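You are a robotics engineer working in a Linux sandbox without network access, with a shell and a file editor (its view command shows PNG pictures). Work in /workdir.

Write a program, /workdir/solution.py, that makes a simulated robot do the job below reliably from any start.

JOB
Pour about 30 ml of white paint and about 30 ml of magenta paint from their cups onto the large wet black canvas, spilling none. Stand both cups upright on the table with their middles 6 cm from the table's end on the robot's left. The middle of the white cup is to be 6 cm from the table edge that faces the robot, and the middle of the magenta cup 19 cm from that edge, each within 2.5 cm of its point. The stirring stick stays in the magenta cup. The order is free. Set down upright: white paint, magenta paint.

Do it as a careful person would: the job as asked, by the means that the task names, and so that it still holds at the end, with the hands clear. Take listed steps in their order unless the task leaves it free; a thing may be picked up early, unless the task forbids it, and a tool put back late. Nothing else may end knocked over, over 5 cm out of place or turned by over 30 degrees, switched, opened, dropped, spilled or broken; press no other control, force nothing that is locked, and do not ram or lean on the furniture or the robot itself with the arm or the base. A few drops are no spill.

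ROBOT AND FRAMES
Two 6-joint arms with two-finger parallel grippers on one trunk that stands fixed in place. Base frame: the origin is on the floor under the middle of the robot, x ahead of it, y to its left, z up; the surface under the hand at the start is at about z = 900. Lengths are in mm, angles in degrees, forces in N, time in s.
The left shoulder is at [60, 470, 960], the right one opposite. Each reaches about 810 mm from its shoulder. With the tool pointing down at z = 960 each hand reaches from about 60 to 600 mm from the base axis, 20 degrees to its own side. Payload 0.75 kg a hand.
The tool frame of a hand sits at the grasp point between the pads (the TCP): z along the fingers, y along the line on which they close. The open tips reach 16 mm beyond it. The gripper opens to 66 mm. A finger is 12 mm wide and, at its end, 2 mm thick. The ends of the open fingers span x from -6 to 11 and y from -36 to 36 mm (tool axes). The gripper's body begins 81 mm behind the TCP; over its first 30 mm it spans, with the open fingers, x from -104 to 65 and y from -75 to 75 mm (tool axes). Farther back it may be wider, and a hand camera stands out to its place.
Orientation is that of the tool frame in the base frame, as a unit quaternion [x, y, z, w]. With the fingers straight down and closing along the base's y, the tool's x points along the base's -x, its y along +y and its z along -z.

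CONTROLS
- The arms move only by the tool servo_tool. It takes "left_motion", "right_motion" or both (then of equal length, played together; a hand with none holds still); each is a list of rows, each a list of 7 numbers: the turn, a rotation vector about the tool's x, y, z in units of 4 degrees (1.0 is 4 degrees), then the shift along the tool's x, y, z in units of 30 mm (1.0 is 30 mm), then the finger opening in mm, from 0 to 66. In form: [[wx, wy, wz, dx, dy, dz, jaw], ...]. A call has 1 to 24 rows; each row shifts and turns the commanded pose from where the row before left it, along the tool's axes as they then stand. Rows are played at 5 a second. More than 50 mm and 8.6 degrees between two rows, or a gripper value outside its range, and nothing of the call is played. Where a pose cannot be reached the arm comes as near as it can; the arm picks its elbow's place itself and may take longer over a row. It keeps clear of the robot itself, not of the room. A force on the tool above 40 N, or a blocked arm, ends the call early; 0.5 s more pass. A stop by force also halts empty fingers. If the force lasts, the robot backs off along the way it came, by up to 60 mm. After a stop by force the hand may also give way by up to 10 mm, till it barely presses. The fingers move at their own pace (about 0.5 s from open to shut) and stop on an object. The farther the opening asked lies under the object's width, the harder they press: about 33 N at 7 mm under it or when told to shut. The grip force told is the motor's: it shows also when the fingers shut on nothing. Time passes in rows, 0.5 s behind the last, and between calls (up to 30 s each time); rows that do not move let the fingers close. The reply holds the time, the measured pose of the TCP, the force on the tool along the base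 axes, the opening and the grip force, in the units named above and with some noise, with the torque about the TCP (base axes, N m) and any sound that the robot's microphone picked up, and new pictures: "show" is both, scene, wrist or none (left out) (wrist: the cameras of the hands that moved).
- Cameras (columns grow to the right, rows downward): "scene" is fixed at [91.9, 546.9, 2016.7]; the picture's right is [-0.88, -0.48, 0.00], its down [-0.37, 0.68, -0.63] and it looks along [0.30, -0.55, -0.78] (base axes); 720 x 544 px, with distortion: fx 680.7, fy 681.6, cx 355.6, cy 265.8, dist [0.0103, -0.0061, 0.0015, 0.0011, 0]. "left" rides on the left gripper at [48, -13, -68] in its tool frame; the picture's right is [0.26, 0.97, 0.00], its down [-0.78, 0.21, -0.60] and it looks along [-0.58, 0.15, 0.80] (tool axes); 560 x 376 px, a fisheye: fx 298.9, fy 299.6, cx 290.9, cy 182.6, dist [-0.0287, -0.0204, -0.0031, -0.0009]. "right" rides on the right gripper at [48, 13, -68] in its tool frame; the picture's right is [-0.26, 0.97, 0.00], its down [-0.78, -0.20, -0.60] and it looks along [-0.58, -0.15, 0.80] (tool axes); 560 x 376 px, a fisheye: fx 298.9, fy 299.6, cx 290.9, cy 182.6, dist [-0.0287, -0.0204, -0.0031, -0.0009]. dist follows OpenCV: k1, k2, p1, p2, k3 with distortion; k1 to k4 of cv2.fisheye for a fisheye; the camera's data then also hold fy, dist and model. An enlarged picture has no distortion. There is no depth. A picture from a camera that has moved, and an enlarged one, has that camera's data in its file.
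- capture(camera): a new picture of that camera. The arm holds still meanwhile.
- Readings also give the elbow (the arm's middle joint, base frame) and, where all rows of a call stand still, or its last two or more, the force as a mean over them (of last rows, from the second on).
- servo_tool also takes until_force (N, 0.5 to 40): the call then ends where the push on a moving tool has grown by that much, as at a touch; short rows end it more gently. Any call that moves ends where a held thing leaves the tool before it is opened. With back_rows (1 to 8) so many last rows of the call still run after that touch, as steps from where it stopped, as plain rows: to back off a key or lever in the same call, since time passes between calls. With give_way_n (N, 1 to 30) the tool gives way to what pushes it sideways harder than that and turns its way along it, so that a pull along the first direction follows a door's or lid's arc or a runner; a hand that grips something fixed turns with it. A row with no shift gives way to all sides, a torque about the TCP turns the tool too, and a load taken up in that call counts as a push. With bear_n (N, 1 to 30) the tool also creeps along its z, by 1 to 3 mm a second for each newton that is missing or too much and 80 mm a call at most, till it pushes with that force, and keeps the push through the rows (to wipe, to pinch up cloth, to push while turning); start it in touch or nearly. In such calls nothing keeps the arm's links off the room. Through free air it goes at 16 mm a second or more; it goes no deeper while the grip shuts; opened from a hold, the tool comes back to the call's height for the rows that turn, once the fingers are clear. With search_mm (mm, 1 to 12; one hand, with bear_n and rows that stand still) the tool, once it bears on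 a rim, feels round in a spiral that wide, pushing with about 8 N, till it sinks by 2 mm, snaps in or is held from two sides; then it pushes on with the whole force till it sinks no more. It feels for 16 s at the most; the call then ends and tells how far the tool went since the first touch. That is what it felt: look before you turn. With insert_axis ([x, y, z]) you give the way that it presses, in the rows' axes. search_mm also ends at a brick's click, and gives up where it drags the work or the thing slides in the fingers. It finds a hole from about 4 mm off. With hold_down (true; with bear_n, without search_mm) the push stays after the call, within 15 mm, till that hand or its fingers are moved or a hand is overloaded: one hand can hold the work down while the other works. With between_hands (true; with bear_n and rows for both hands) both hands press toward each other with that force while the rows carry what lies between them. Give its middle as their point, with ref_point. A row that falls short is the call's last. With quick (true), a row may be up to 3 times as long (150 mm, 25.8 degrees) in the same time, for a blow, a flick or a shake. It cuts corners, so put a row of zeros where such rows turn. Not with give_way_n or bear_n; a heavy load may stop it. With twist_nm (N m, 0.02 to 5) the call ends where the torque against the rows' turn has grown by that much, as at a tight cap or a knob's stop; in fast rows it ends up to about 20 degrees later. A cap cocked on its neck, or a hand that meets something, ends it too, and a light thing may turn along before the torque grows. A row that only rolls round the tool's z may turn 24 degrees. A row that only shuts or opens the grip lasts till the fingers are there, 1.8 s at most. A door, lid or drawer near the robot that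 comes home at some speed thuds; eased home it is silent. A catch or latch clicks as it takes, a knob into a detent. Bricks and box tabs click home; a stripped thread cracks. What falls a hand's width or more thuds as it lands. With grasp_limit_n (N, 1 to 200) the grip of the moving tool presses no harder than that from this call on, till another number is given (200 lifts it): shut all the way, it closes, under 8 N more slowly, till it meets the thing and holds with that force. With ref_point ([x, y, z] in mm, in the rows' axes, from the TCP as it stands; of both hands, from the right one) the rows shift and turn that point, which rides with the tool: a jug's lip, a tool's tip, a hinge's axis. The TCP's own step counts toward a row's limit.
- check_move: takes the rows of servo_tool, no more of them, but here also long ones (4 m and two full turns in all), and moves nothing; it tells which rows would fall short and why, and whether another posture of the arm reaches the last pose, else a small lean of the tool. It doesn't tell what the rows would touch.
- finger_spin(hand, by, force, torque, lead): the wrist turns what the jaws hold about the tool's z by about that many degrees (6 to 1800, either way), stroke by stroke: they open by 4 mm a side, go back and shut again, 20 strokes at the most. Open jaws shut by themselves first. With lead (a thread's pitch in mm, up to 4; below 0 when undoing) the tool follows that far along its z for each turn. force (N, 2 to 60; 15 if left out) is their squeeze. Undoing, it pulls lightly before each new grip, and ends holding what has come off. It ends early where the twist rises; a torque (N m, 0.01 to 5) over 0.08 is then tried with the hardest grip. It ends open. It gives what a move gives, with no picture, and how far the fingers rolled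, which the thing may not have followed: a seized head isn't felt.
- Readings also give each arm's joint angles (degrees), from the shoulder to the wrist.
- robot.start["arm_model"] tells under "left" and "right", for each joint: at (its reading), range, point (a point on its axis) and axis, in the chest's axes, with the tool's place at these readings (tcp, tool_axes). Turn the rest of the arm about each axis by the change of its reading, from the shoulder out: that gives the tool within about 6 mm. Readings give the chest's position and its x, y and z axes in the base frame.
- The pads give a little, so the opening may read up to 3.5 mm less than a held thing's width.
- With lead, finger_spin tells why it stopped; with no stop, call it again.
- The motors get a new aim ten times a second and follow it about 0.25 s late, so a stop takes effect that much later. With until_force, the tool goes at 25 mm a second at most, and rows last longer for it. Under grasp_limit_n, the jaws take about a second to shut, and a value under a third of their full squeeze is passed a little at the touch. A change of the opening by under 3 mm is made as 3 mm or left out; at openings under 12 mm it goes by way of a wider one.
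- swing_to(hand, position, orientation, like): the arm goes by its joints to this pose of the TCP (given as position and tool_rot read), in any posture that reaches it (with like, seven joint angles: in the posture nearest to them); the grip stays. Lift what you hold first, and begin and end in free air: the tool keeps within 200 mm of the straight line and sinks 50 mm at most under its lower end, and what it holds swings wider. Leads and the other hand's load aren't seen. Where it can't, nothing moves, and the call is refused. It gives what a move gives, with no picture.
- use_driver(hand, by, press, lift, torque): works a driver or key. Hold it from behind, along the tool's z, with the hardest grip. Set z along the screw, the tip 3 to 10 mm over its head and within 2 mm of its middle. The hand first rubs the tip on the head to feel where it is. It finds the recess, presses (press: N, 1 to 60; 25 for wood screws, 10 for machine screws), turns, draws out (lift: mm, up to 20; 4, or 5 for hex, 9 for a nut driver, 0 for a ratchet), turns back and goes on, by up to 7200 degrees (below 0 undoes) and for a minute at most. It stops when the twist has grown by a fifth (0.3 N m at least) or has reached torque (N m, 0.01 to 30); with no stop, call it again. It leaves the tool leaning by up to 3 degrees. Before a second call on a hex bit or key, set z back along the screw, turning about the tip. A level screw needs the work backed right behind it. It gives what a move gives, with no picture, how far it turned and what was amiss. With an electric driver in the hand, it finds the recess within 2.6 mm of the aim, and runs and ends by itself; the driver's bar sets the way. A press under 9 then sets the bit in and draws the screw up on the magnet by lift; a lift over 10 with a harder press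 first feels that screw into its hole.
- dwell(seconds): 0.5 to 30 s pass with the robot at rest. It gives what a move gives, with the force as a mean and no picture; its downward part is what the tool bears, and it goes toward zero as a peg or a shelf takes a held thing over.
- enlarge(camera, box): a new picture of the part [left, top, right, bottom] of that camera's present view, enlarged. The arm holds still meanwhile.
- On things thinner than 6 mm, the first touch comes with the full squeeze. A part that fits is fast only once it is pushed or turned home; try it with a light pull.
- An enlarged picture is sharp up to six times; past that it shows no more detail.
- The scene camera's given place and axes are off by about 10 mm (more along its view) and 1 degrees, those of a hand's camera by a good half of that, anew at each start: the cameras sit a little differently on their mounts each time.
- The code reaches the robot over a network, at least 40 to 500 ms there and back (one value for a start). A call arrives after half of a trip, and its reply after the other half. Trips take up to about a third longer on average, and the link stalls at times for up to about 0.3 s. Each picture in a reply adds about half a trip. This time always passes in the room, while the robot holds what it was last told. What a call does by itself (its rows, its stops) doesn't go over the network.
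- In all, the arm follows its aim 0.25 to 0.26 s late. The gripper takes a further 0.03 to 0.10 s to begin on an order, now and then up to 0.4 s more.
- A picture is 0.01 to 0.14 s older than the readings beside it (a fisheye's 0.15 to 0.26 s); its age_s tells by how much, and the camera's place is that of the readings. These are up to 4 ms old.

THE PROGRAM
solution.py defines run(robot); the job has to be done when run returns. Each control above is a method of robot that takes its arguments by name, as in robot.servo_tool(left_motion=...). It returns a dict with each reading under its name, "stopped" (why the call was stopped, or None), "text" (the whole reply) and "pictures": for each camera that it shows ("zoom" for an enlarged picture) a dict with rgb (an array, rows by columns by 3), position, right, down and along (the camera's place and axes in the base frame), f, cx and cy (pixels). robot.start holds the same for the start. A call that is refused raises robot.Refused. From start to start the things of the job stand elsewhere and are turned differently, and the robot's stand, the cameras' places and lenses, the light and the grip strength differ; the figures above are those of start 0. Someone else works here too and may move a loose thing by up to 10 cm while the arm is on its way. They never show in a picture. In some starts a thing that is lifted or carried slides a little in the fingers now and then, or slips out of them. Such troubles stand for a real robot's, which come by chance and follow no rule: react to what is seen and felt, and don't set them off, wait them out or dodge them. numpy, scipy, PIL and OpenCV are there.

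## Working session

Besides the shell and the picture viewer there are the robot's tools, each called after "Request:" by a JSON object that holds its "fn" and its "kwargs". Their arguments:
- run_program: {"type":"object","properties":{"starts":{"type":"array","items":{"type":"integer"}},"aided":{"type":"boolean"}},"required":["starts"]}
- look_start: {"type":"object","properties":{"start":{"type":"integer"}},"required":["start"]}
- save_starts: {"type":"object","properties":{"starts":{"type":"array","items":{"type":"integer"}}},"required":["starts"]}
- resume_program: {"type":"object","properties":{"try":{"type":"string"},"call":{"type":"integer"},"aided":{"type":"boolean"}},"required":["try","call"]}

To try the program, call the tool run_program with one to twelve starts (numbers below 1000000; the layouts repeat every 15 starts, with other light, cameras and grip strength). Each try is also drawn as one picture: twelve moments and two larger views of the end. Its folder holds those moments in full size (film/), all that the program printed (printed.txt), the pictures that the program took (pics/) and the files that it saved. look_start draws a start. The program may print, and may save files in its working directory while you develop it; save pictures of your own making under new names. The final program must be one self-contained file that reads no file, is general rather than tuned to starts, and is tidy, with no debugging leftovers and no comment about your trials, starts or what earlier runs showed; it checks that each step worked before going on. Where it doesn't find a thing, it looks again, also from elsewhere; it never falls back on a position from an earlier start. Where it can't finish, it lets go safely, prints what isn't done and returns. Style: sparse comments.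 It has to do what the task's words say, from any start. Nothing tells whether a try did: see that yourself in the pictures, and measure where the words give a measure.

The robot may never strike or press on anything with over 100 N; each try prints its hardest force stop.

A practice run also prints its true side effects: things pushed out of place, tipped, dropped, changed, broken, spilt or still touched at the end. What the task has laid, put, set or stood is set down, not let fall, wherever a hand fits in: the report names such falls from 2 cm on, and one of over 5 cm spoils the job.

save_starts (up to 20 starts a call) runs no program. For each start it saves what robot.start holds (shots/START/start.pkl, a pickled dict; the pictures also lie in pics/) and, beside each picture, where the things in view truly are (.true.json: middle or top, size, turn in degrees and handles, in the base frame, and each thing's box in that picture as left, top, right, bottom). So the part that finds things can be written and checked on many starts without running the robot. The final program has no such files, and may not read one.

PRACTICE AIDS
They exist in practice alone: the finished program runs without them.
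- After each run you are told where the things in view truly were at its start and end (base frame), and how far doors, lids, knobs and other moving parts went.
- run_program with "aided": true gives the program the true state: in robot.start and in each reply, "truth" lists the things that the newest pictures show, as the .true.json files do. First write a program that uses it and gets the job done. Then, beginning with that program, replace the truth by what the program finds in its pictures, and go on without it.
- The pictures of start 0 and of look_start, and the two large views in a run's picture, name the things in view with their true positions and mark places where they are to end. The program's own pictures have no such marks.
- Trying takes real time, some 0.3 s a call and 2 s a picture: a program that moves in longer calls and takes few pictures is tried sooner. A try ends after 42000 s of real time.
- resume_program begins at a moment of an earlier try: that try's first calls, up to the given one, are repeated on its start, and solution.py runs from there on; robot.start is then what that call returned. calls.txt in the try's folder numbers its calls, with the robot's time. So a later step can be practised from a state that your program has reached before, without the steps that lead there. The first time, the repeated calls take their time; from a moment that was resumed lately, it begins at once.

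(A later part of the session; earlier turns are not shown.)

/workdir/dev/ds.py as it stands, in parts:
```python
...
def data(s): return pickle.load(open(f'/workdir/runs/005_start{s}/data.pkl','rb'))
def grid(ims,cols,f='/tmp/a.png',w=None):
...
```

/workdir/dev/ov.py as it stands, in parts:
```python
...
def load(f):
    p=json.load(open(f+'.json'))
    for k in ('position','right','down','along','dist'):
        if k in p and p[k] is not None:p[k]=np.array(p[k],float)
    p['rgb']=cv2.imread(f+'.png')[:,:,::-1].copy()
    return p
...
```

```bash
cd /workdir; ls; ls dev runs; cat dev/lib0.py; cat dev/p7.py
```

```text
dev
pics
runs
shots
solution.py
start0
dev:
cal1.py
cal2.py
ds.py
kin.py
lib0.py
meas1.py
mont.py
ov.py
ov2.py
p1.py
p2.py
p3.py
p4.py
p5.py
p6.py
p7.py
v_core.py

runs:
002_start0
003_start0
004_start0
005_start1
005_start10
005_start11
005_start12
005_start14
005_start2
005_start3
005_start4
005_start5
005_start7
005_start8
005_start9
006_start0
007_start0
008_start0
009_start1
009_start10
009_start2
009_start4
009_start7
009_start9
import numpy as np, cv2, pickle
from scipy.spatial.transform import Rotation as Rot, Slerp
np.set_printoptions(precision=1,suppress=True,linewidth=200)

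def side_R(heading,pitch):
    h,p=np.radians([heading,pitch])
    z=np.array([np.cos(h)*np.cos(p),np.sin(h)*np.cos(p),-np.sin(p)])
    x=np.array([np.cos(h)*np.sin(p),np.sin(h)*np.sin(p),np.cos(p)])
    return np.c_[x,np.cross(z,x),z]

def project(pic,P):
    P=np.atleast_2d(P)-pic['position']
    c=np.c_[P@pic['right'],P@pic['down'],P@pic['along']]
    x,y=c[:,0]/c[:,2],c[:,1]/c[:,2]
    d=pic.get('dist')
    if pic.get('model')=='fisheye':
        r=np.hypot(c[:,0],c[:,1])+1e-9;t=np.arctan2(r,c[:,2])
        td=t*(1+d[0]*t**2+d[1]*t**4+d[2]*t**6+d[3]*t**8)
        x,y=c[:,0]/r*td,c[:,1]/r*td
    elif d is not None:
        r2=x*x+y*y;k=1+d[0]*r2+d[1]*r2*r2+d[4]*r2**3
        x,y=x*k+2*d[2]*x*y+d[3]*(r2+2*x*x),y*k+d[2]*(r2+2*y*y)+2*d[3]*x*y
    return np.c_[pic['f']*x+pic['cx'],pic.get('fy',pic['f'])*y+pic['cy']]

class Arm:
    def __init__(s,robot,side='left'):
        s.r=robot;s.side=side;s.take(robot.start);s.cp,s.cR=s.p.copy(),s.R.copy();s.jaw=66.;s.log=[]
        s.scene=robot.start['pictures'].get('scene') if robot.start.get('pictures') else None
    def take(s,o):
        s.o=o;s.p=np.array(o[s.side+'_position'],float);s.R=Rot.from_quat(o[s.side+'_tool_rot']).as_matrix()
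    def play(s,poses,jaw=None,**kw):
        if jaw is not None:s.jaw=jaw
        rows=[]
        for p,R in poses:
            rows.append([*(np.degrees(Rot.from_matrix(s.cR.T@R).as_rotvec())/4).tolist(),*(s.cR.T@(p-s.cp)/30).tolist(),float(s.jaw)])
            s.cp,s.cR=np.array(p,float),R
        show=kw.pop('show',None)
        for i in range(0,len(rows),24):
            k=dict(kw)
            if show and i+24>=len(rows):k['show']=show
            s.take(s.r.servo_tool(**{s.side+'_motion':rows[i:i+24]},**k))
            if s.o['stopped']:print('STOP',s.o['stopped']);break
        return s.o
    def go(s,p,R=None,mm=30,deg=6,hold=0,**kw):
        p=np.array(p,float);R=s.cR if R is None else R
        w=Rot.from_matrix(s.cR.T@R).as_rotvec()
        n=int(max(1,np.ceil(np.linalg.norm(p-s.cp)/mm),np.ceil(np.degrees(np.linalg.norm(w))/deg)))
        poses=[(s.cp+(p-s.cp)*k/n,s.cR@Rot.from_rotvec(w*k/n).as_matrix()) for k in range(1,n+1)]
        return s.play(poses+[poses[-1]]*hold,**kw)
    def tell(s,tag):
        print(tag,'t',s.o['clock'],'p',s.p,'err',s.p-s.cp,'rot',np.degrees(Rot.from_matrix(s.R@s.cR.T).as_rotvec()),'F',s.o[s.side+'_force'],'w',s.o[s.side+'_width'],s.o[s.side+'_grasp_force'],'q',s.o[s.side+'_joint angles'])
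    def zoom(s,P,mm):
        u=project(s.scene,P)[0];h=mm*s.scene['f']/np.linalg.norm(np.array(P)-s.scene['position'])
        b=[int(max(0,u[0]-h)),int(max(0,u[1]-h)),int(min(720,u[0]+h)),int(min(544,u[1]+h))]
        return s.r.enlarge(camera='scene',box=b)

def thing(o,name):
    t=o['truth']
    t=t['things'] if isinstance(t,dict) else t
    for x in t:
        if x['name']==name:return x
def Rz(d): return Rot.from_euler('z',d,degrees=True).as_matrix()
def ortho(p,c,z,half,res):
    g=np.arange(-half,half+1e-6,res);X,Y=np.meshgrid(c[0]+g,c[1]+g)
    u=project(p,np.c_[X.ravel(),Y.ravel(),np.full(X.size,z)]).astype(np.float32)
    return cv2.remap(p['rgb'],u[:,0].reshape(X.shape),u[:,1].reshape(X.shape),cv2.INTER_LINEAR)
def run(robot):
    a=Arm(robot);b=Arm(robot,'right');D={'scene':a.scene,'truth':robot.start['truth']}
    cv=thing(robot.start,'large wet canvas');tb=thing(robot.start,'island top')['centre'];corner=np.array([tb[0]-591,tb[1]+729])
    y=(cv['yaw']+45)%90-45;hx,hy=(305,233) if abs((cv['yaw']-y)%180)<1 else (233,305)
    spots=[(np.array(cv['centre'])+Rz(y)@[-hx+d,hy-75,0])[:2] for d in (max(85,420-cv['centre'][0]+hx),max(85,420-cv['centre'][0]+hx)+112)]
    mid=(spots[0]+spots[1])/2
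    a.go([420,400,1160],side_R(-80,80))
    R0=side_R(-68,15);hd=Rz(-68)[:,0]
    b.go([400,-400,1160],side_R(80,80));b.go([mid[0]-10,mid[1]-150,1170],side_R(85,42),hold=2,show='wrist');b.tell('right')
    D['r0']=b.o['pictures']['right']
    def level(tag,c):
        c=np.array([c[0],c[1],900.])
        a.go(c-hd*140+[0,0,60],side_R(-68,0),hold=3,show='wrist');pic=a.o['pictures']['left']
        u=project(pic,c+[0,0,48])[0];h=115
        z=robot.enlarge(camera='left',box=[int(u[0]-h),int(max(0,u[1]-h)),int(u[0]+h),int(u[1]+h)])['pictures']['zoom']
        D[tag]=(pic,z,c,a.o['truth'])
    for name,goal,lip,rr,hh in [('white paint cup',corner+[60,-60],spots[0],33,96),('magenta paint cup',corner+[190,-60],spots[1],36,94)]:
        w=np.array(thing(robot.start,name)['centre']);k=name[0]
        a.go([w[0]-50,w[1]+150,1040],side_R(-68,15))
        level(k+'0',w);w=np.array(thing(a.o,name)['centre'])
        g=np.array([w[0],w[1],947.])+hd*4
        a.go(g-hd*65,R0,hold=1)
        a.go(g,mm=12,hold=2);a.tell('at')
        a.go(a.cp,jaw=0,grasp_limit_n=12,hold=5,show='wrist');a.tell('shut');D[k+'held']=a.o['pictures']['left']
        p0=a.cp.copy();gz=a.p[2]-900
        a.go(a.cp+[0,0,190],mm=15,hold=2,show='wrist');a.tell('up');print(thing(a.o,name))
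        d=np.cross(hd,[0,0,1]);ax=np.cross([0,0,1],d)
        lip_off=d*rr+[0,0,hh-gz]-hd*4
        def pose(th):
            T=Rot.from_rotvec(ax*np.radians(th)).as_matrix()
            p=np.array([*lip,0])-T@lip_off;p[2]=1080
            return p,T@R0
        a.go(pose(0)[0]+[0,0,40],mm=20);a.go(*pose(0));a.go(*pose(25),deg=4);a.go(*pose(42),deg=3,hold=3);a.tell('over')
        L=[]
        def snap():
            o=robot.capture(camera='right')
            L.append(dict(pic=o['pictures']['right'],t=a.o['clock'],R=a.R,R0=R0,cup=thing(o,name),p=a.p))
            im=ortho(L[-1]['pic'],lip,952,100,1.).astype(float);im0=ortho(L[0]['pic'],lip,952,100,1.).astype(float)
            m=(im.min(2)>130)&(im0.min(2)<130) if k=='w' else (im[...,0]-im[...,1]>70)&(im0[...,0]-im0[...,1]<70)
            m=cv2.morphologyEx(m.astype(np.uint8),cv2.MORPH_OPEN,np.ones((7,7)))
            n,l,st,ce=cv2.connectedComponentsWithStats(m)
            return max([0]+[st[i,4] for i in range(1,n) if np.hypot(*(ce[i]-100))<50])
        snap();th=46;A=0
        while th<82 and A<5600:
            th+=2 if A else 2.5
            a.go(*pose(th),deg=2,hold=12 if A else 6);A=snap();a.tell(f'th{th} {A}')
        a.take(robot.dwell(seconds=3));snap()
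        a.go(*pose(40),deg=5);snap();a.go(*pose(0),deg=5);snap()
        D[k+'pour']=L;D[k+'lip']=lip
        a.go(a.cp+[0,0,60]);a.go([*goal,1135]+hd*4,mm=20)
        a.go([*goal,p0[2]-2]+hd*4,mm=10,hold=2);a.tell('down')
        a.go(a.cp,jaw=66,hold=3)
        a.go(a.cp-hd*70,mm=15)
        level(k+'1',goal)
        D[k+'pud']=(robot.capture(camera='right')['pictures']['right'],a.zoom([*mid,950],170)['pictures']['zoom'])
    b.go([350,-470,1160],side_R(80,70));D['end']=a.zoom([*mid,950],170)['pictures']['zoom']
    pickle.dump(D,open('data.pkl','wb'))
```

```bash
cd /workdir/dev; cat v_core.py; cat ds.py; cat ov.py; cat meas1.py; cat kin.py; cat cal2.py
```

```text
import copy

import cv2
import numpy as np
from scipy.ndimage import map_coordinates
from scipy.optimize import least_squares
from scipy.spatial.transform import Rotation

UP = np.array([0.0, 0.0, 1.0])
TABLE_Z = 900.0


def turn(axis, degrees=1.0):
    return Rotation.from_rotvec(np.radians(degrees) * np.asarray(axis, float)).as_matrix()


def level_way(degrees):
    return np.array([np.cos(np.radians(degrees)), np.sin(np.radians(degrees)), 0.0])


def at_height(xy, z):
    return np.array([xy[0], xy[1], z], float)


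def ring(centre, radius, n=48):
    a = np.linspace(0, 2 * np.pi, n, endpoint=False)
    out = np.c_[np.cos(a), np.sin(a), np.zeros(n)]
    return centre + radius * out, np.cross(UP, out)


def segment(a, b, n):
    a, b = np.asarray(a, float), np.asarray(b, float)
    return np.linspace(a, b, n), np.tile((b - a) / np.linalg.norm(b - a), (n, 1))


def joined(*outlines):
    return tuple(np.concatenate(part, axis=-2) for part in zip(*outlines))


class View:
    """A picture with its camera and its edges."""

    def __init__(self, picture):
        self.rgb = np.ascontiguousarray(picture["rgb"])
        self.eye = np.array(picture["position"], float)
        axes = np.array([picture["right"], picture["down"], picture["along"]], float)
        self.axes = Rotation.from_matrix(axes).as_matrix()
        self.focal = np.array([picture["f"], picture.get("fy") or picture["f"]])
        self.centre = np.array([picture["cx"], picture["cy"]])
        self.fisheye = picture.get("model") == "fisheye"
        self.dist = np.zeros(5) if picture.get("dist") is None else np.array(picture["dist"], float)
        smooth = cv2.GaussianBlur(self.rgb.astype(np.float32), (0, 0), 1.0)
        self.bright = float(np.percentile(smooth.mean(axis=2), 95))
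        self.colour = smooth / self.bright
        self.log = np.log(self.colour + 0.15)
        self.gx = cv2.Scharr(self.log, -1, 1, 0) / 32
        self.gy = cv2.Scharr(self.log, -1, 0, 1) / 32
        self.usable = np.zeros(self.rgb.shape[:2], np.float32)
        self.usable[3:-3, 3:-3] = 1

    def moved(self, rotation=np.eye(3), about=0.0, shift=0.0):
        other = copy.copy(self)
        other.eye = about + rotation @ (self.eye - about) + shift
        other.axes = self.axes @ rotation.T
        return other

    def project(self, points):
        c = (np.asarray(points, float) - self.eye) @ self.axes.T
        d = self.dist
        if self.fisheye:
            r = np.hypot(c[..., 0], c[..., 1]) + 1e-9
            t = np.minimum(np.arctan2(r, c[..., 2]), 1.3)
            t2 = t * t
            xy = c[..., :2] * (t * (1 + t2 * (d[0] + t2 * (d[1] + t2 * (d[2] + t2 * d[3])))) / r)[..., None]
        else:
            x, y = (np.clip(c[..., i] / np.maximum(c[..., 2], 1), -1.5, 1.5) for i in (0, 1))
            r2 = x * x + y * y
            k = 1 + r2 * (d[0] + r2 * (d[1] + r2 * d[4]))
            xy = np.stack([x * k + 2 * d[2] * x * y + d[3] * (r2 + 2 * x * x),
                           y * k + 2 * d[3] * x * y + d[2] * (r2 + 2 * y * y)], axis=-1)
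        return xy * self.focal + self.centre

    def trace(self, outline):
        """Pixels and unit normals of an outline given as points and tangents."""
        uv = self.project(outline[0])
        t = self.project(outline[0] + 0.2 * outline[1]) - uv
        t /= np.linalg.norm(t, axis=-1, keepdims=True) + 1e-12
        return uv, np.stack([t[..., 1], -t[..., 0]], axis=-1)

    @staticmethod
    def sample(image, uv):
        flat = uv.reshape(-1, 2).astype(np.float32)
        n = len(flat)
        maps = np.zeros((-(-n // 1024) * 1024, 2), np.float32)
        maps[:n] = flat
        got = cv2.remap(image, maps.reshape(-1, 1024, 2), None, cv2.INTER_LINEAR)
        return got.reshape(len(maps), -1)[:n].reshape(uv.shape[:-1] + image.shape[2:])

    def edge(self, uv, normal, sign=0):
        """Strength of an edge across the normal; with a sign, only of one that brightens that way."""
        gx, gy = self.sample(self.gx, uv), self.sample(self.gy, uv)
        nx, ny = normal[..., :1], normal[..., 1:]
        across, along = gx * nx + gy * ny, gx * ny - gy * nx
        strength = np.sqrt((across ** 2).mean(axis=-1))
        strength = np.where(sign == 0, strength, sign * across.mean(axis=-1))
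        return np.maximum(strength - np.sqrt((along ** 2).mean(axis=-1)), 0) * self.sample(self.usable, uv)

    def snap(self, outline, reach, sign=0, faint=0.02):
        """The nearest strong edge to each point of an outline: pixel, normal and weight."""
        uv, normal = self.trace(outline)
        steps = np.arange(-reach, reach + 0.01, 0.25)
        sign = np.broadcast_to(sign, len(uv))[:, None]
        e = self.edge(uv[:, None] + steps[:, None] * normal[:, None], normal[:, None], sign)
        peak = np.zeros_like(e)
        peak[:, 1:-1] = np.where((e[:, 1:-1] >= e[:, :-2]) & (e[:, 1:-1] > e[:, 2:]), e[:, 1:-1], 0)
        peak /= peak + faint
        k = np.argmax(peak * np.exp(-0.7 * (steps / reach) ** 2), axis=1)
        return uv + steps[k, None] * normal, normal, peak[np.arange(len(k)), k]


def align(model, start, priors, reaches):
    """Fits parameters so that the outlines of model(p), each (view, outline, sign), lie on edges."""
    p = np.array(start, float)
    for reach in reaches:
        marks = [view.snap(outline, reach, sign) for view, outline, sign in model(p)]
        soft = max(1.0, reach / 3)

        def misses(q):
            return [((view.project(outline[0]) - uv) * normal).sum(axis=1)
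                    for (view, outline, _), (uv, normal, _) in zip(model(q), marks)]

        for _ in range(2):
            weights = [m[2] / np.sqrt(1 + (r / soft) ** 2) / (2 * soft) for m, r in zip(marks, misses(p))]
            p = least_squares(lambda q: np.concatenate([r * w for r, w in zip(misses(q), weights)] + [priors(q)]),
                              p, method="lm", max_nfev=6 * (len(p) + 1)).x
    return p
from ov2 import *
import glob
S=[1,2,3,4,5,7,8,9,10,11,12,14]
def data(s): return pickle.load(open(f'/workdir/runs/005_start{s}/data.pkl','rb'))
def grid(ims,cols,f='/tmp/a.png',w=None):
    if w: ims=[cv2.resize(i,(w,int(i.shape[0]*w/i.shape[1])),interpolation=cv2.INTER_AREA) for i in ims]
    H=max(i.shape[0] for i in ims);W=max(i.shape[1] for i in ims)
    M=np.zeros((H*((len(ims)+cols-1)//cols),W*cols,3),np.uint8)
    for k,i in enumerate(ims):
        if i.ndim==2:i=np.dstack([i]*3)
        M[k//cols*H:k//cols*H+i.shape[0],k%cols*W:k%cols*W+i.shape[1]]=i
    cv2.imwrite(f,M[:,:,::-1])
from lib0 import *
import json
def load(f):
    p=json.load(open(f+'.json'))
    for k in ('position','right','down','along','dist'):
        if k in p and p[k] is not None:p[k]=np.array(p[k],float)
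    p['rgb']=cv2.imread(f+'.png')[:,:,::-1].copy()
    return p
def circ(c,r,z,n=60):
    t=np.linspace(0,2*np.pi,n)
    return np.c_[c[0]+r*np.cos(t),c[1]+r*np.sin(t),np.full(n,z)]
def draw(im,u,col=(0,255,0),s=1):
    cv2.polylines(im,[np.round(((u+.5)*s-.5)*16).astype(np.int32)],False,col,1,cv2.LINE_AA,4)
if __name__=='__main__':
    out=[]
    for n in ['009_left','012_left','014_left']:
        p=load('/workdir/runs/002_start0/pics/'+n);im=p['rgb'].copy()
        for c,r,h,rb in [((415,203),33,96,23),((559,166),36,94,25)]:
            draw(im,project(p,circ(c,r,900+h)));draw(im,project(p,circ(c,rb,900)))
        draw(im,project(p,np.linspace([288,238,900],[800,238,900],40)));draw(im,project(p,np.linspace([288,238,900],[288,-200,900],40)))
        out.append(im)
    cv2.imwrite('/tmp/a.png',np.hstack(out)[:,:,::-1])
from ov import *
from scipy.optimize import least_squares
from scipy.ndimage import map_coordinates, gaussian_filter
def rays(p,u):
    u=np.atleast_2d(u).astype(float)
    x=(u[:,0]-p['cx'])/p['f'];y=(u[:,1]-p['cy'])/p.get('fy',p['f'])
    if p.get('model')=='fisheye':
        td=np.hypot(x,y)+1e-9;t=td.copy();d=p['dist']
        for _ in range(12):t=td/(1+d[0]*t**2+d[1]*t**4+d[2]*t**6+d[3]*t**8)
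        c=np.c_[x/td*np.sin(t),y/td*np.sin(t),np.cos(t)]
    else:
        if p.get('dist') is not None:
            x,y=cv2.undistortPoints(np.c_[x,y][:,None],np.eye(3),p['dist'])[:,0].T
        c=np.c_[x,y,np.ones(len(x))]
    v=c@np.array([p['right'],p['down'],p['along']])
    return v/np.linalg.norm(v,axis=1)[:,None]
def plane(p,u,z):
    v=rays(p,u);return p['position']+v*((z-p['position'][2])/v[:,2])[:,None]
def ortho(p,c,z,half,res):
    g=np.arange(-half,half+1e-6,res);X,Y=np.meshgrid(c[0]+g,c[1]+g)
    u=project(p,np.c_[X.ravel(),Y.ravel(),np.full(X.size,z)]).astype(np.float32)
    return cv2.remap(p['rgb'],u[:,0].reshape(X.shape),u[:,1].reshape(X.shape),cv2.INTER_LINEAR)
if __name__=='__main__':
    out=[]
    for f,c,h,R in [('002_start0/pics/002_zoom',(415,203),996,33),('004_start0/pics/055_zoom',(350,182),996,33),('002_start0/pics/003_zoom',(559,166),994,36),('004_start0/pics/108_zoom',(478,181),994,36)]:
        p=load('/workdir/runs/'+f)
        im=ortho(p,np.array(c)+[-25,20],h,100,.25)
        for k in range(0,801,40):
            cv2.line(im,(k,0),(k,8),(0,0,0));cv2.line(im,(0,k),(8,k),(0,0,0))
        out.append(im)
        print(f,p['position'],p['f'])
    cv2.imwrite('/tmp/a.png',np.vstack([np.hstack(out[:2]),np.hstack(out[2:])])[:,:,::-1])
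    p=load('/workdir/runs/004_start0/pics/107_scene')
    im=ortho(p,(560,-20),950,160,.5).astype(int)
    for nm,m in [('w',(im.min(2)>130)),('m',(im[...,0]>150)&(im[...,1]<110)&(im[...,2]>70))]:
        n,l,st,ce=cv2.connectedComponentsWithStats(m.astype(np.uint8))
        for i in range(1,n):
            if st[i,4]>3000:print(nm,ce[i]*.5+[400,-180],st[i,4]*.25,st[i,2:4]*.5)
import numpy as np, pickle
from scipy.spatial.transform import Rotation as Rot
from scipy.optimize import least_squares
d=pickle.load(open('/workdir/shots/0/start.pkl','rb'))
def fk(q,side='left',pts=False):
    m=d['arm_model'][side]
    R=np.eye(3);t=np.zeros(3);P=[]
    for i in range(7):
        a=np.array(m['axis'][i]);p=np.array(m['point'][i])
        P.append(R@p+t+[0,0,960])
        if np.linalg.norm(a)<.5: continue
        Ri=Rot.from_rotvec(a/np.linalg.norm(a)*np.radians(q[i]-m['at'][i])).as_matrix()
        t=t+R@(p-Ri@p);R=R@Ri
    out=(R@np.array(m['tcp'])+t+[0,0,960],R@np.array(m['tool_axes']).T)
    return out+(P,) if pts else out
def ik(p,R,q0,side='left'):
    m=d['arm_model'][side]
    idx=[0,1,3,4,5,6]
    lo=np.array(m['range'])[idx,0];hi=np.array(m['range'])[idx,1]
    def f(x):
        q=np.zeros(7);q[idx]=x
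        pp,RR=fk(q,side)
        return np.r_[pp-p,200*Rot.from_matrix(RR@R.T).as_rotvec()]
    s=least_squares(f,np.clip(np.array(q0,float)[idx],lo+1e-3,hi-1e-3),bounds=(lo,hi))
    q=np.zeros(7);q[idx]=s.x
    return q,np.linalg.norm(s.fun)
def side_R(heading,pitch,up):
    h,p=np.radians([heading,pitch])
    z=np.array([np.cos(h)*np.cos(p),np.sin(h)*np.cos(p),-np.sin(p)])
    u=np.array([np.cos(h)*np.sin(p),np.sin(h)*np.sin(p),np.cos(p)])
    x=u if up else -u
    return np.c_[x,np.cross(z,x),z]
if __name__=='__main__':
    np.set_printoptions(precision=0,suppress=True)
    rng=np.random.default_rng(0)
    for name,p in [('w',[415,203,950]),('m',[559,116,950]),('m2',[609,216,950]),('gw',[350,180,950]),('pour',[450,0,1030])]:
      for h in (-90,-65,-45):
        for up in (0,1):
            sols=[]
            for k in range(12):
                q,e=ik(np.array(p,float),side_R(h,10,up),[20,20,0,70,rng.uniform(-170,170),rng.uniform(-90,90),rng.uniform(-170,170)])
                if e<2 and not any(np.abs(q-s).max()<3 for s in sols): sols.append(q)
            print(name,h,'up' if up else 'down',sols)
from ds import *
from v_core import *
def cup_lines(eye,c,rb,rt,R,h,level=None):
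    c=at_height(c,900);d=eye-c;dist=np.hypot(*d[:2]);a0=np.arctan2(d[1],d[0])
    ph=np.arccos((rb+(rt-rb)*d[2]/h)/dist)
    def pt(a,z): 
        r=rb+(rt-rb)*z/h
        return c+np.array([r*np.cos(a),r*np.sin(a),z])
    def arc(z,r,n,f=.85):
        a=a0+np.linspace(-ph,ph,n)*f;o=np.c_[np.cos(a),np.sin(a),0*a]
        return c+o*r+UP*z,np.cross(UP,o)
    if level is not None:return arc(level,rb+(rt-rb)*level/h-.3,30,.7)
    return joined(segment(pt(a0+ph,5),pt(a0+ph,h-8),25),segment(pt(a0-ph,5),pt(a0-ph,h-8),25),arc(0,rb-.7,20),ring(c+UP*(h-1),R,40))
def show(v,o,im,col=(0,255,0)):
    for u in v.project(o[0]): cv2.circle(im,(int(u[0]*16),int(u[1]*16)),14,col,-1,cv2.LINE_AA,4)
if __name__=='__main__':
    D=pickle.load(open('/workdir/runs/008_start0/data.pkl','rb'));ims=[]
    for k,c,rb,rt,R,h in [('w0',(415,203),22,31.5,33,96),('w1',(351,179),22,31.5,33,96),('m0',(559,166),24,34.5,36,94),('m1',(480,188),24,34.5,36,94)]:
        v=View(D[k][1]);C=at_height(c,948)
        best=max(((v.moved(shift=np.array([x,y,z])),(x,y,z)) for x in range(-6,7) for y in range(-8,9,2) for z in range(-6,7)),key=lambda m:(lambda e:(e/(e+.03)).mean())(m[0].edge(*m[0].trace(cup_lines(m[0].eye,c,rb,rt,R,h)))))
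        def model(p):
            u=v.moved(turn(p[:3]),C,p[3:6]);return [(u,cup_lines(u.eye,c,p[6],p[7],R,h),0)]
        p=align(model,[0,0,0,*best[1],rb,rt],lambda p:np.r_[p[:3]/1,p[3:6]/5],[8,5,3,3])
        u,o,_=model(p)[0];im=u.rgb.copy();show(u,o,im)
        zs=np.arange(15,70,.1)
        e=np.array([u.edge(*u.trace(cup_lines(u.eye,c,p[6],p[7],R,h,z))).mean() for z in zs]);z=zs[e.argmax()]
        show(u,cup_lines(u.eye,c,p[6],p[7],R,h,z),im,(0,255,255));ims.append(im)
        print(k,p,'level',z,e.max()/np.median(e))
    grid(ims,4,w=420)
    for k in('wpud','mpud'):
        im=ortho(D[k][1],(520,-60),952,110,.25).astype(int)
        print(k,'all',(im[...,0]>150).sum()/16,'mag',((im[...,0]-im[...,1])>110).sum()/16)
```

```bash
cd /workdir; ls runs/009_start7 runs/009_start7/pics | head -40; cat runs/009_start7/printed.txt | cut -c1-200; cat runs/009_start7/calls.txt | head -5 | cut -c1-300
```

```text
runs/009_start7:
calls.txt
data.pkl
film
film.png
pics
printed.txt
solution.py

runs/009_start7/pics:
000_left.json
000_left.png
000_right.json
000_right.png
000_scene.json
000_scene.png
004_right.json
004_right.png
007_left.json
007_left.png
008_zoom.json
008_zoom.png
012_left.json
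012_left.png
013_left.json
013_left.png
020_right.json
020_right.png
023_right.json
023_right.png
025_right.json
025_right.png
027_right.json
027_right.png
030_right.json
030_right.png
032_right.json
032_right.png
034_right.json
034_right.png
right t 10.8 p [ 463.4 -145.4 1166.1] err [ 0.1 -1.8 -3.9] rot [-0.9  0.4 -0.2] F [-17.5, -8.3, -10.3] w 66.1 0.1 q [24.6, 15.6, 0.0, 61.1, 40.5, 78.8, 120.8]
at t 19.4 p [453.5 192.3 947.2] err [-2.   1.   0.2] rot [ 0.4 -0.3 -0.3] F [-11.2, 5.1, 3.7] w 66.1 0.1 q [17.1, 16.9, 0.0, 123.2, 111.5, 53.8, 37.8]
shut t 22.0 p [455.  191.6 947.9] err [-0.5  0.3  0.9] rot [ 0.3 -0.2 -0.2] F [-4.4, 2.3, 3.1] w 49.0 7.9 q [17.1, 17.0, 0.0, 122.9, 111.6, 53.7, 38.1]
up t 25.7 p [ 458.1  189.9 1118.1] err [  2.6  -1.4 -18.9] rot [ 1.2  1.9 -0.3] F [5.7, -1.9, -6.9] w 45.8 9.4 q [17.2, -0.6, 0.0, 107.0, 81.7, 49.2, 84.0]
{'name': 'white paint cup', 'centre': [462.0, 193.0, 1123.0], 'size': [66.0, 66.0, 96.0], 'yaw': -99.0, 'tilt': 1, 'foot_top_z': [1074.0, 1172.0]}
over t 33.8 p [ 472.5   23.8 1079.4] err [ 1.2  0.9 -0.6] rot [ 0.4 -0.4  0.1] F [-0.1, 0.8, 2.7] w 44.7 9.6 q [42.4, 15.8, 0.0, 96.5, 124.8, 18.3, 7.1]
th48.5 0 t 36.6 p [ 473.7   24.  1078.6] err [ 1.3  0.6 -1.4] rot [ 0.5 -0.   0.4] F [1.9, -1.3, 4.3] w 44.7 10.1 q [42.9, 15.9, 0.0, 97.3, 132.9, 18.1, -6.7]
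th51.0 0 t 39.0 p [ 473.8   24.2 1078.5] err [ 1.1  0.7 -1.5] rot [ 0.7 -0.3  0.3] F [-3.1, 2.8, 1.9] w 44.7 9.5 q [43.0, 15.9, 0.0, 97.6, 136.0, 18.5, -12.4]
th53.5 0 t 41.4 p [ 474.    24.1 1079. ] err [ 1.2  0.6 -1. ] rot [ 0.7 -0.   0. ] F [-0.4, 1.3, 4.2] w 44.7 9.8 q [43.0, 16.0, 0.0, 97.7, 137.2, 18.8, -15.7]
th56.0 0 t 43.8 p [ 474.1   23.8 1079. ] err [ 1.3  0.3 -1. ] rot [ 0.6 -0.2  0.1] F [0.9, -0.1, 5.1] w 44.7 9.3 q [43.2, 16.1, 0.0, 98.0, 141.1, 19.3, -22.1]
th58.5 0 t 46.1 p [ 473.3   23.6 1078.4] err [ 0.5  0.1 -1.6] rot [ 0.6 -0.  -0.1] F [1.5, -1.7, 5.3] w 44.7 9.5 q [43.4, 16.1, 0.0, 98.4, 143.5, 19.9, -26.6]
th61.0 77 t 48.5 p [ 473.9   24.  1078.5] err [ 1.3  0.6 -1.5] rot [ 0.8 -0.1  0. ] F [1.0, -1.6, 4.6] w 44.7 10.0 q [43.5, 16.2, 0.0, 98.7, 145.8, 20.2, -31.5]
th63.0 2216 t 52.1 p [ 472.4   23.1 1077.9] err [ 0.  -0.3 -2.1] rot [ 0.7 -0.1 -0. ] F [-2.7, 1.0, 3.6] w 44.7 9.2 q [43.8, 16.3, 0.0, 99.0, 148.3, 20.7, -35.7]
th65.0 2632 t 55.7 p [ 472.9   23.1 1077.7] err [ 0.8 -0.1 -2.3] rot [ 0.7 -0.5 -0.1] F [-2.8, 1.2, 3.0] w 44.4 10.0 q [43.8, 16.5, 0.0, 99.2, 150.3, 21.6, -39.8]
th67.0 7778 t 59.0 p [ 473.2   23.8 1076.4] err [ 1.4  0.7 -3.6] rot [0.7 0.  0.1] F [1.6, 0.0, 4.6] w 44.4 9.8 q [43.9, 16.5, 0.0, 99.6, 152.2, 21.9, -43.2]
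down t 76.3 p [350.5 172.9 949. ] err [ 1.  -1.4  4. ] rot [-0.1 -0.7 -0.1] F [0.3, -4.2, 8.8] w 44.4 9.7 q [28.4, 5.5, 0.0, 142.3, 128.9, 52.4, 24.7]
at t 89.8 p [558.9 162.6 945.1] err [-1.6  0.3 -1.9] rot [ 0.5 -0.1 -0.2] F [-12.8, 5.7, 4.4] w 66.1 0.1 q [16.8, 32.0, 0.0, 96.1, 102.3, 50.3, 52.5]
shut t 92.6 p [559.1 161.8 945.2] err [-1.4 -0.5 -1.8] rot [ 0.4  0.2 -0.1] F [-12.0, 4.0, 4.6] w 53.6 9.3 q [16.9, 32.1, 0.0, 95.8, 102.1, 50.3, 53.1]
up t 96.3 p [ 566.   160.1 1106.5] err [  5.5  -2.2 -30.5] rot [1.4 2.5 0. ] F [4.3, -0.7, -9.5] w 51.3 8.8 q [16.9, 20.5, 0.0, 80.1, 76.4, 50.4, 92.2]
{'name': 'magenta paint cup', 'centre': [570.0, 162.0, 1112.0], 'size': [72.0, 72.0, 94.0], 'yaw': 97.0, 'tilt': 2, 'foot_top_z': [1063.0, 1160.0]}
over t 104.7 p [ 588.2   24.5 1068. ] err [  2.4  -1.4 -12. ] rot [ 1.2  0.6 -0.4] F [6.4, -2.8, 1.5] w 50.5 9.7 q [33.3, 33.7, 0.0, 68.9, 88.0, 24.3, 43.4]
th48.5 0 t 107.5 p [ 588.9   24.9 1063.5] err [  2.1  -1.4 -16.5] rot [1.2 0.8 0. ] F [8.2, -3.5, 0.2] w 50.5 10.1 q [33.7, 33.7, 0.0, 70.5, 94.9, 22.6, 30.5]
th51.0 0 t 109.8 p [ 589.9   24.8 1063.5] err [  3.   -1.5 -16.5] rot [1.2 0.8 0.1] F [9.7, -5.2, 0.7] w 50.5 10.1 q [33.9, 33.7, 0.0, 70.9, 97.4, 22.1, 25.7]
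th53.5 0 t 112.2 p [ 589.7   25.2 1062.1] err [  2.7  -1.2 -17.9] rot [1.4 1.  0. ] F [9.3, -5.2, -0.6] w 50.5 9.4 q [33.9, 33.7, 0.0, 71.4, 99.3, 21.8, 21.4]
th56.0 416 t 114.6 p [ 589.5   24.5 1063.2] err [  2.6  -1.8 -16.8] rot [ 1.2  0.7 -0.1] F [8.2, -5.5, -0.6] w 50.5 9.9 q [34.1, 33.7, 0.0, 71.8, 103.1, 21.7, 15.2]
th58.0 2503 t 118.2 p [ 589.6   25.  1061.6] err [  2.8  -1.3 -18.4] rot [1.2 1.  0. ] F [6.7, -4.3, -0.9] w 50.5 10.1 q [34.2, 33.6, 0.0, 72.3, 104.9, 21.5, 11.6]
th60.0 4784 t 121.5 p [ 588.2   23.9 1060.2] err [  1.6  -2.3 -19.8] rot [ 1.6  0.9 -0.2] F [0.6, -1.4, -1.9] w 50.5 9.6 q [34.4, 33.6, 0.0, 72.7, 106.8, 21.4, 7.5]
th62.0 7531 t 124.9 p [ 589.1   24.4 1062.5] err [  2.7  -1.7 -17.5] rot [ 1.3  0.8 -0. ] F [8.9, -6.0, -1.2] w 50.5 10.5 q [34.4, 33.6, 0.0, 72.9, 109.4, 21.4, 3.2]
down t 141.7 p [479.8 172.2 946.7] err [ 0.3 -2.1  1.7] rot [ 0.5 -0.6 -0.1] F [0.0, -1.4, 7.6] w 50.2 10.4 q [18.9, 21.0, 0.0, 116.1, 111.3, 51.6, 40.3]
1 4.0 s servo_tool
2 8.0 s servo_tool
3 10.8 s servo_tool
4 13.7 s servo_tool
5 15.5 s servo_tool
```

```bash
cd /workdir/dev; cat > an9.py <<'E'
from ds import *
ims=[]
for s in [1,2,7,9,10]:
    D=pickle.load(open(f'/workdir/runs/009_start{s}/data.pkl','rb'))
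    ims+= [D['wheld']['rgb'],D['mheld']['rgb'],D['mpud'][0]['rgb'],cv2.resize(D['end']['rgb'],(376,376))]
grid(ims,4,w=None)
E
python3 an9.py
```

```text
(no output)
```

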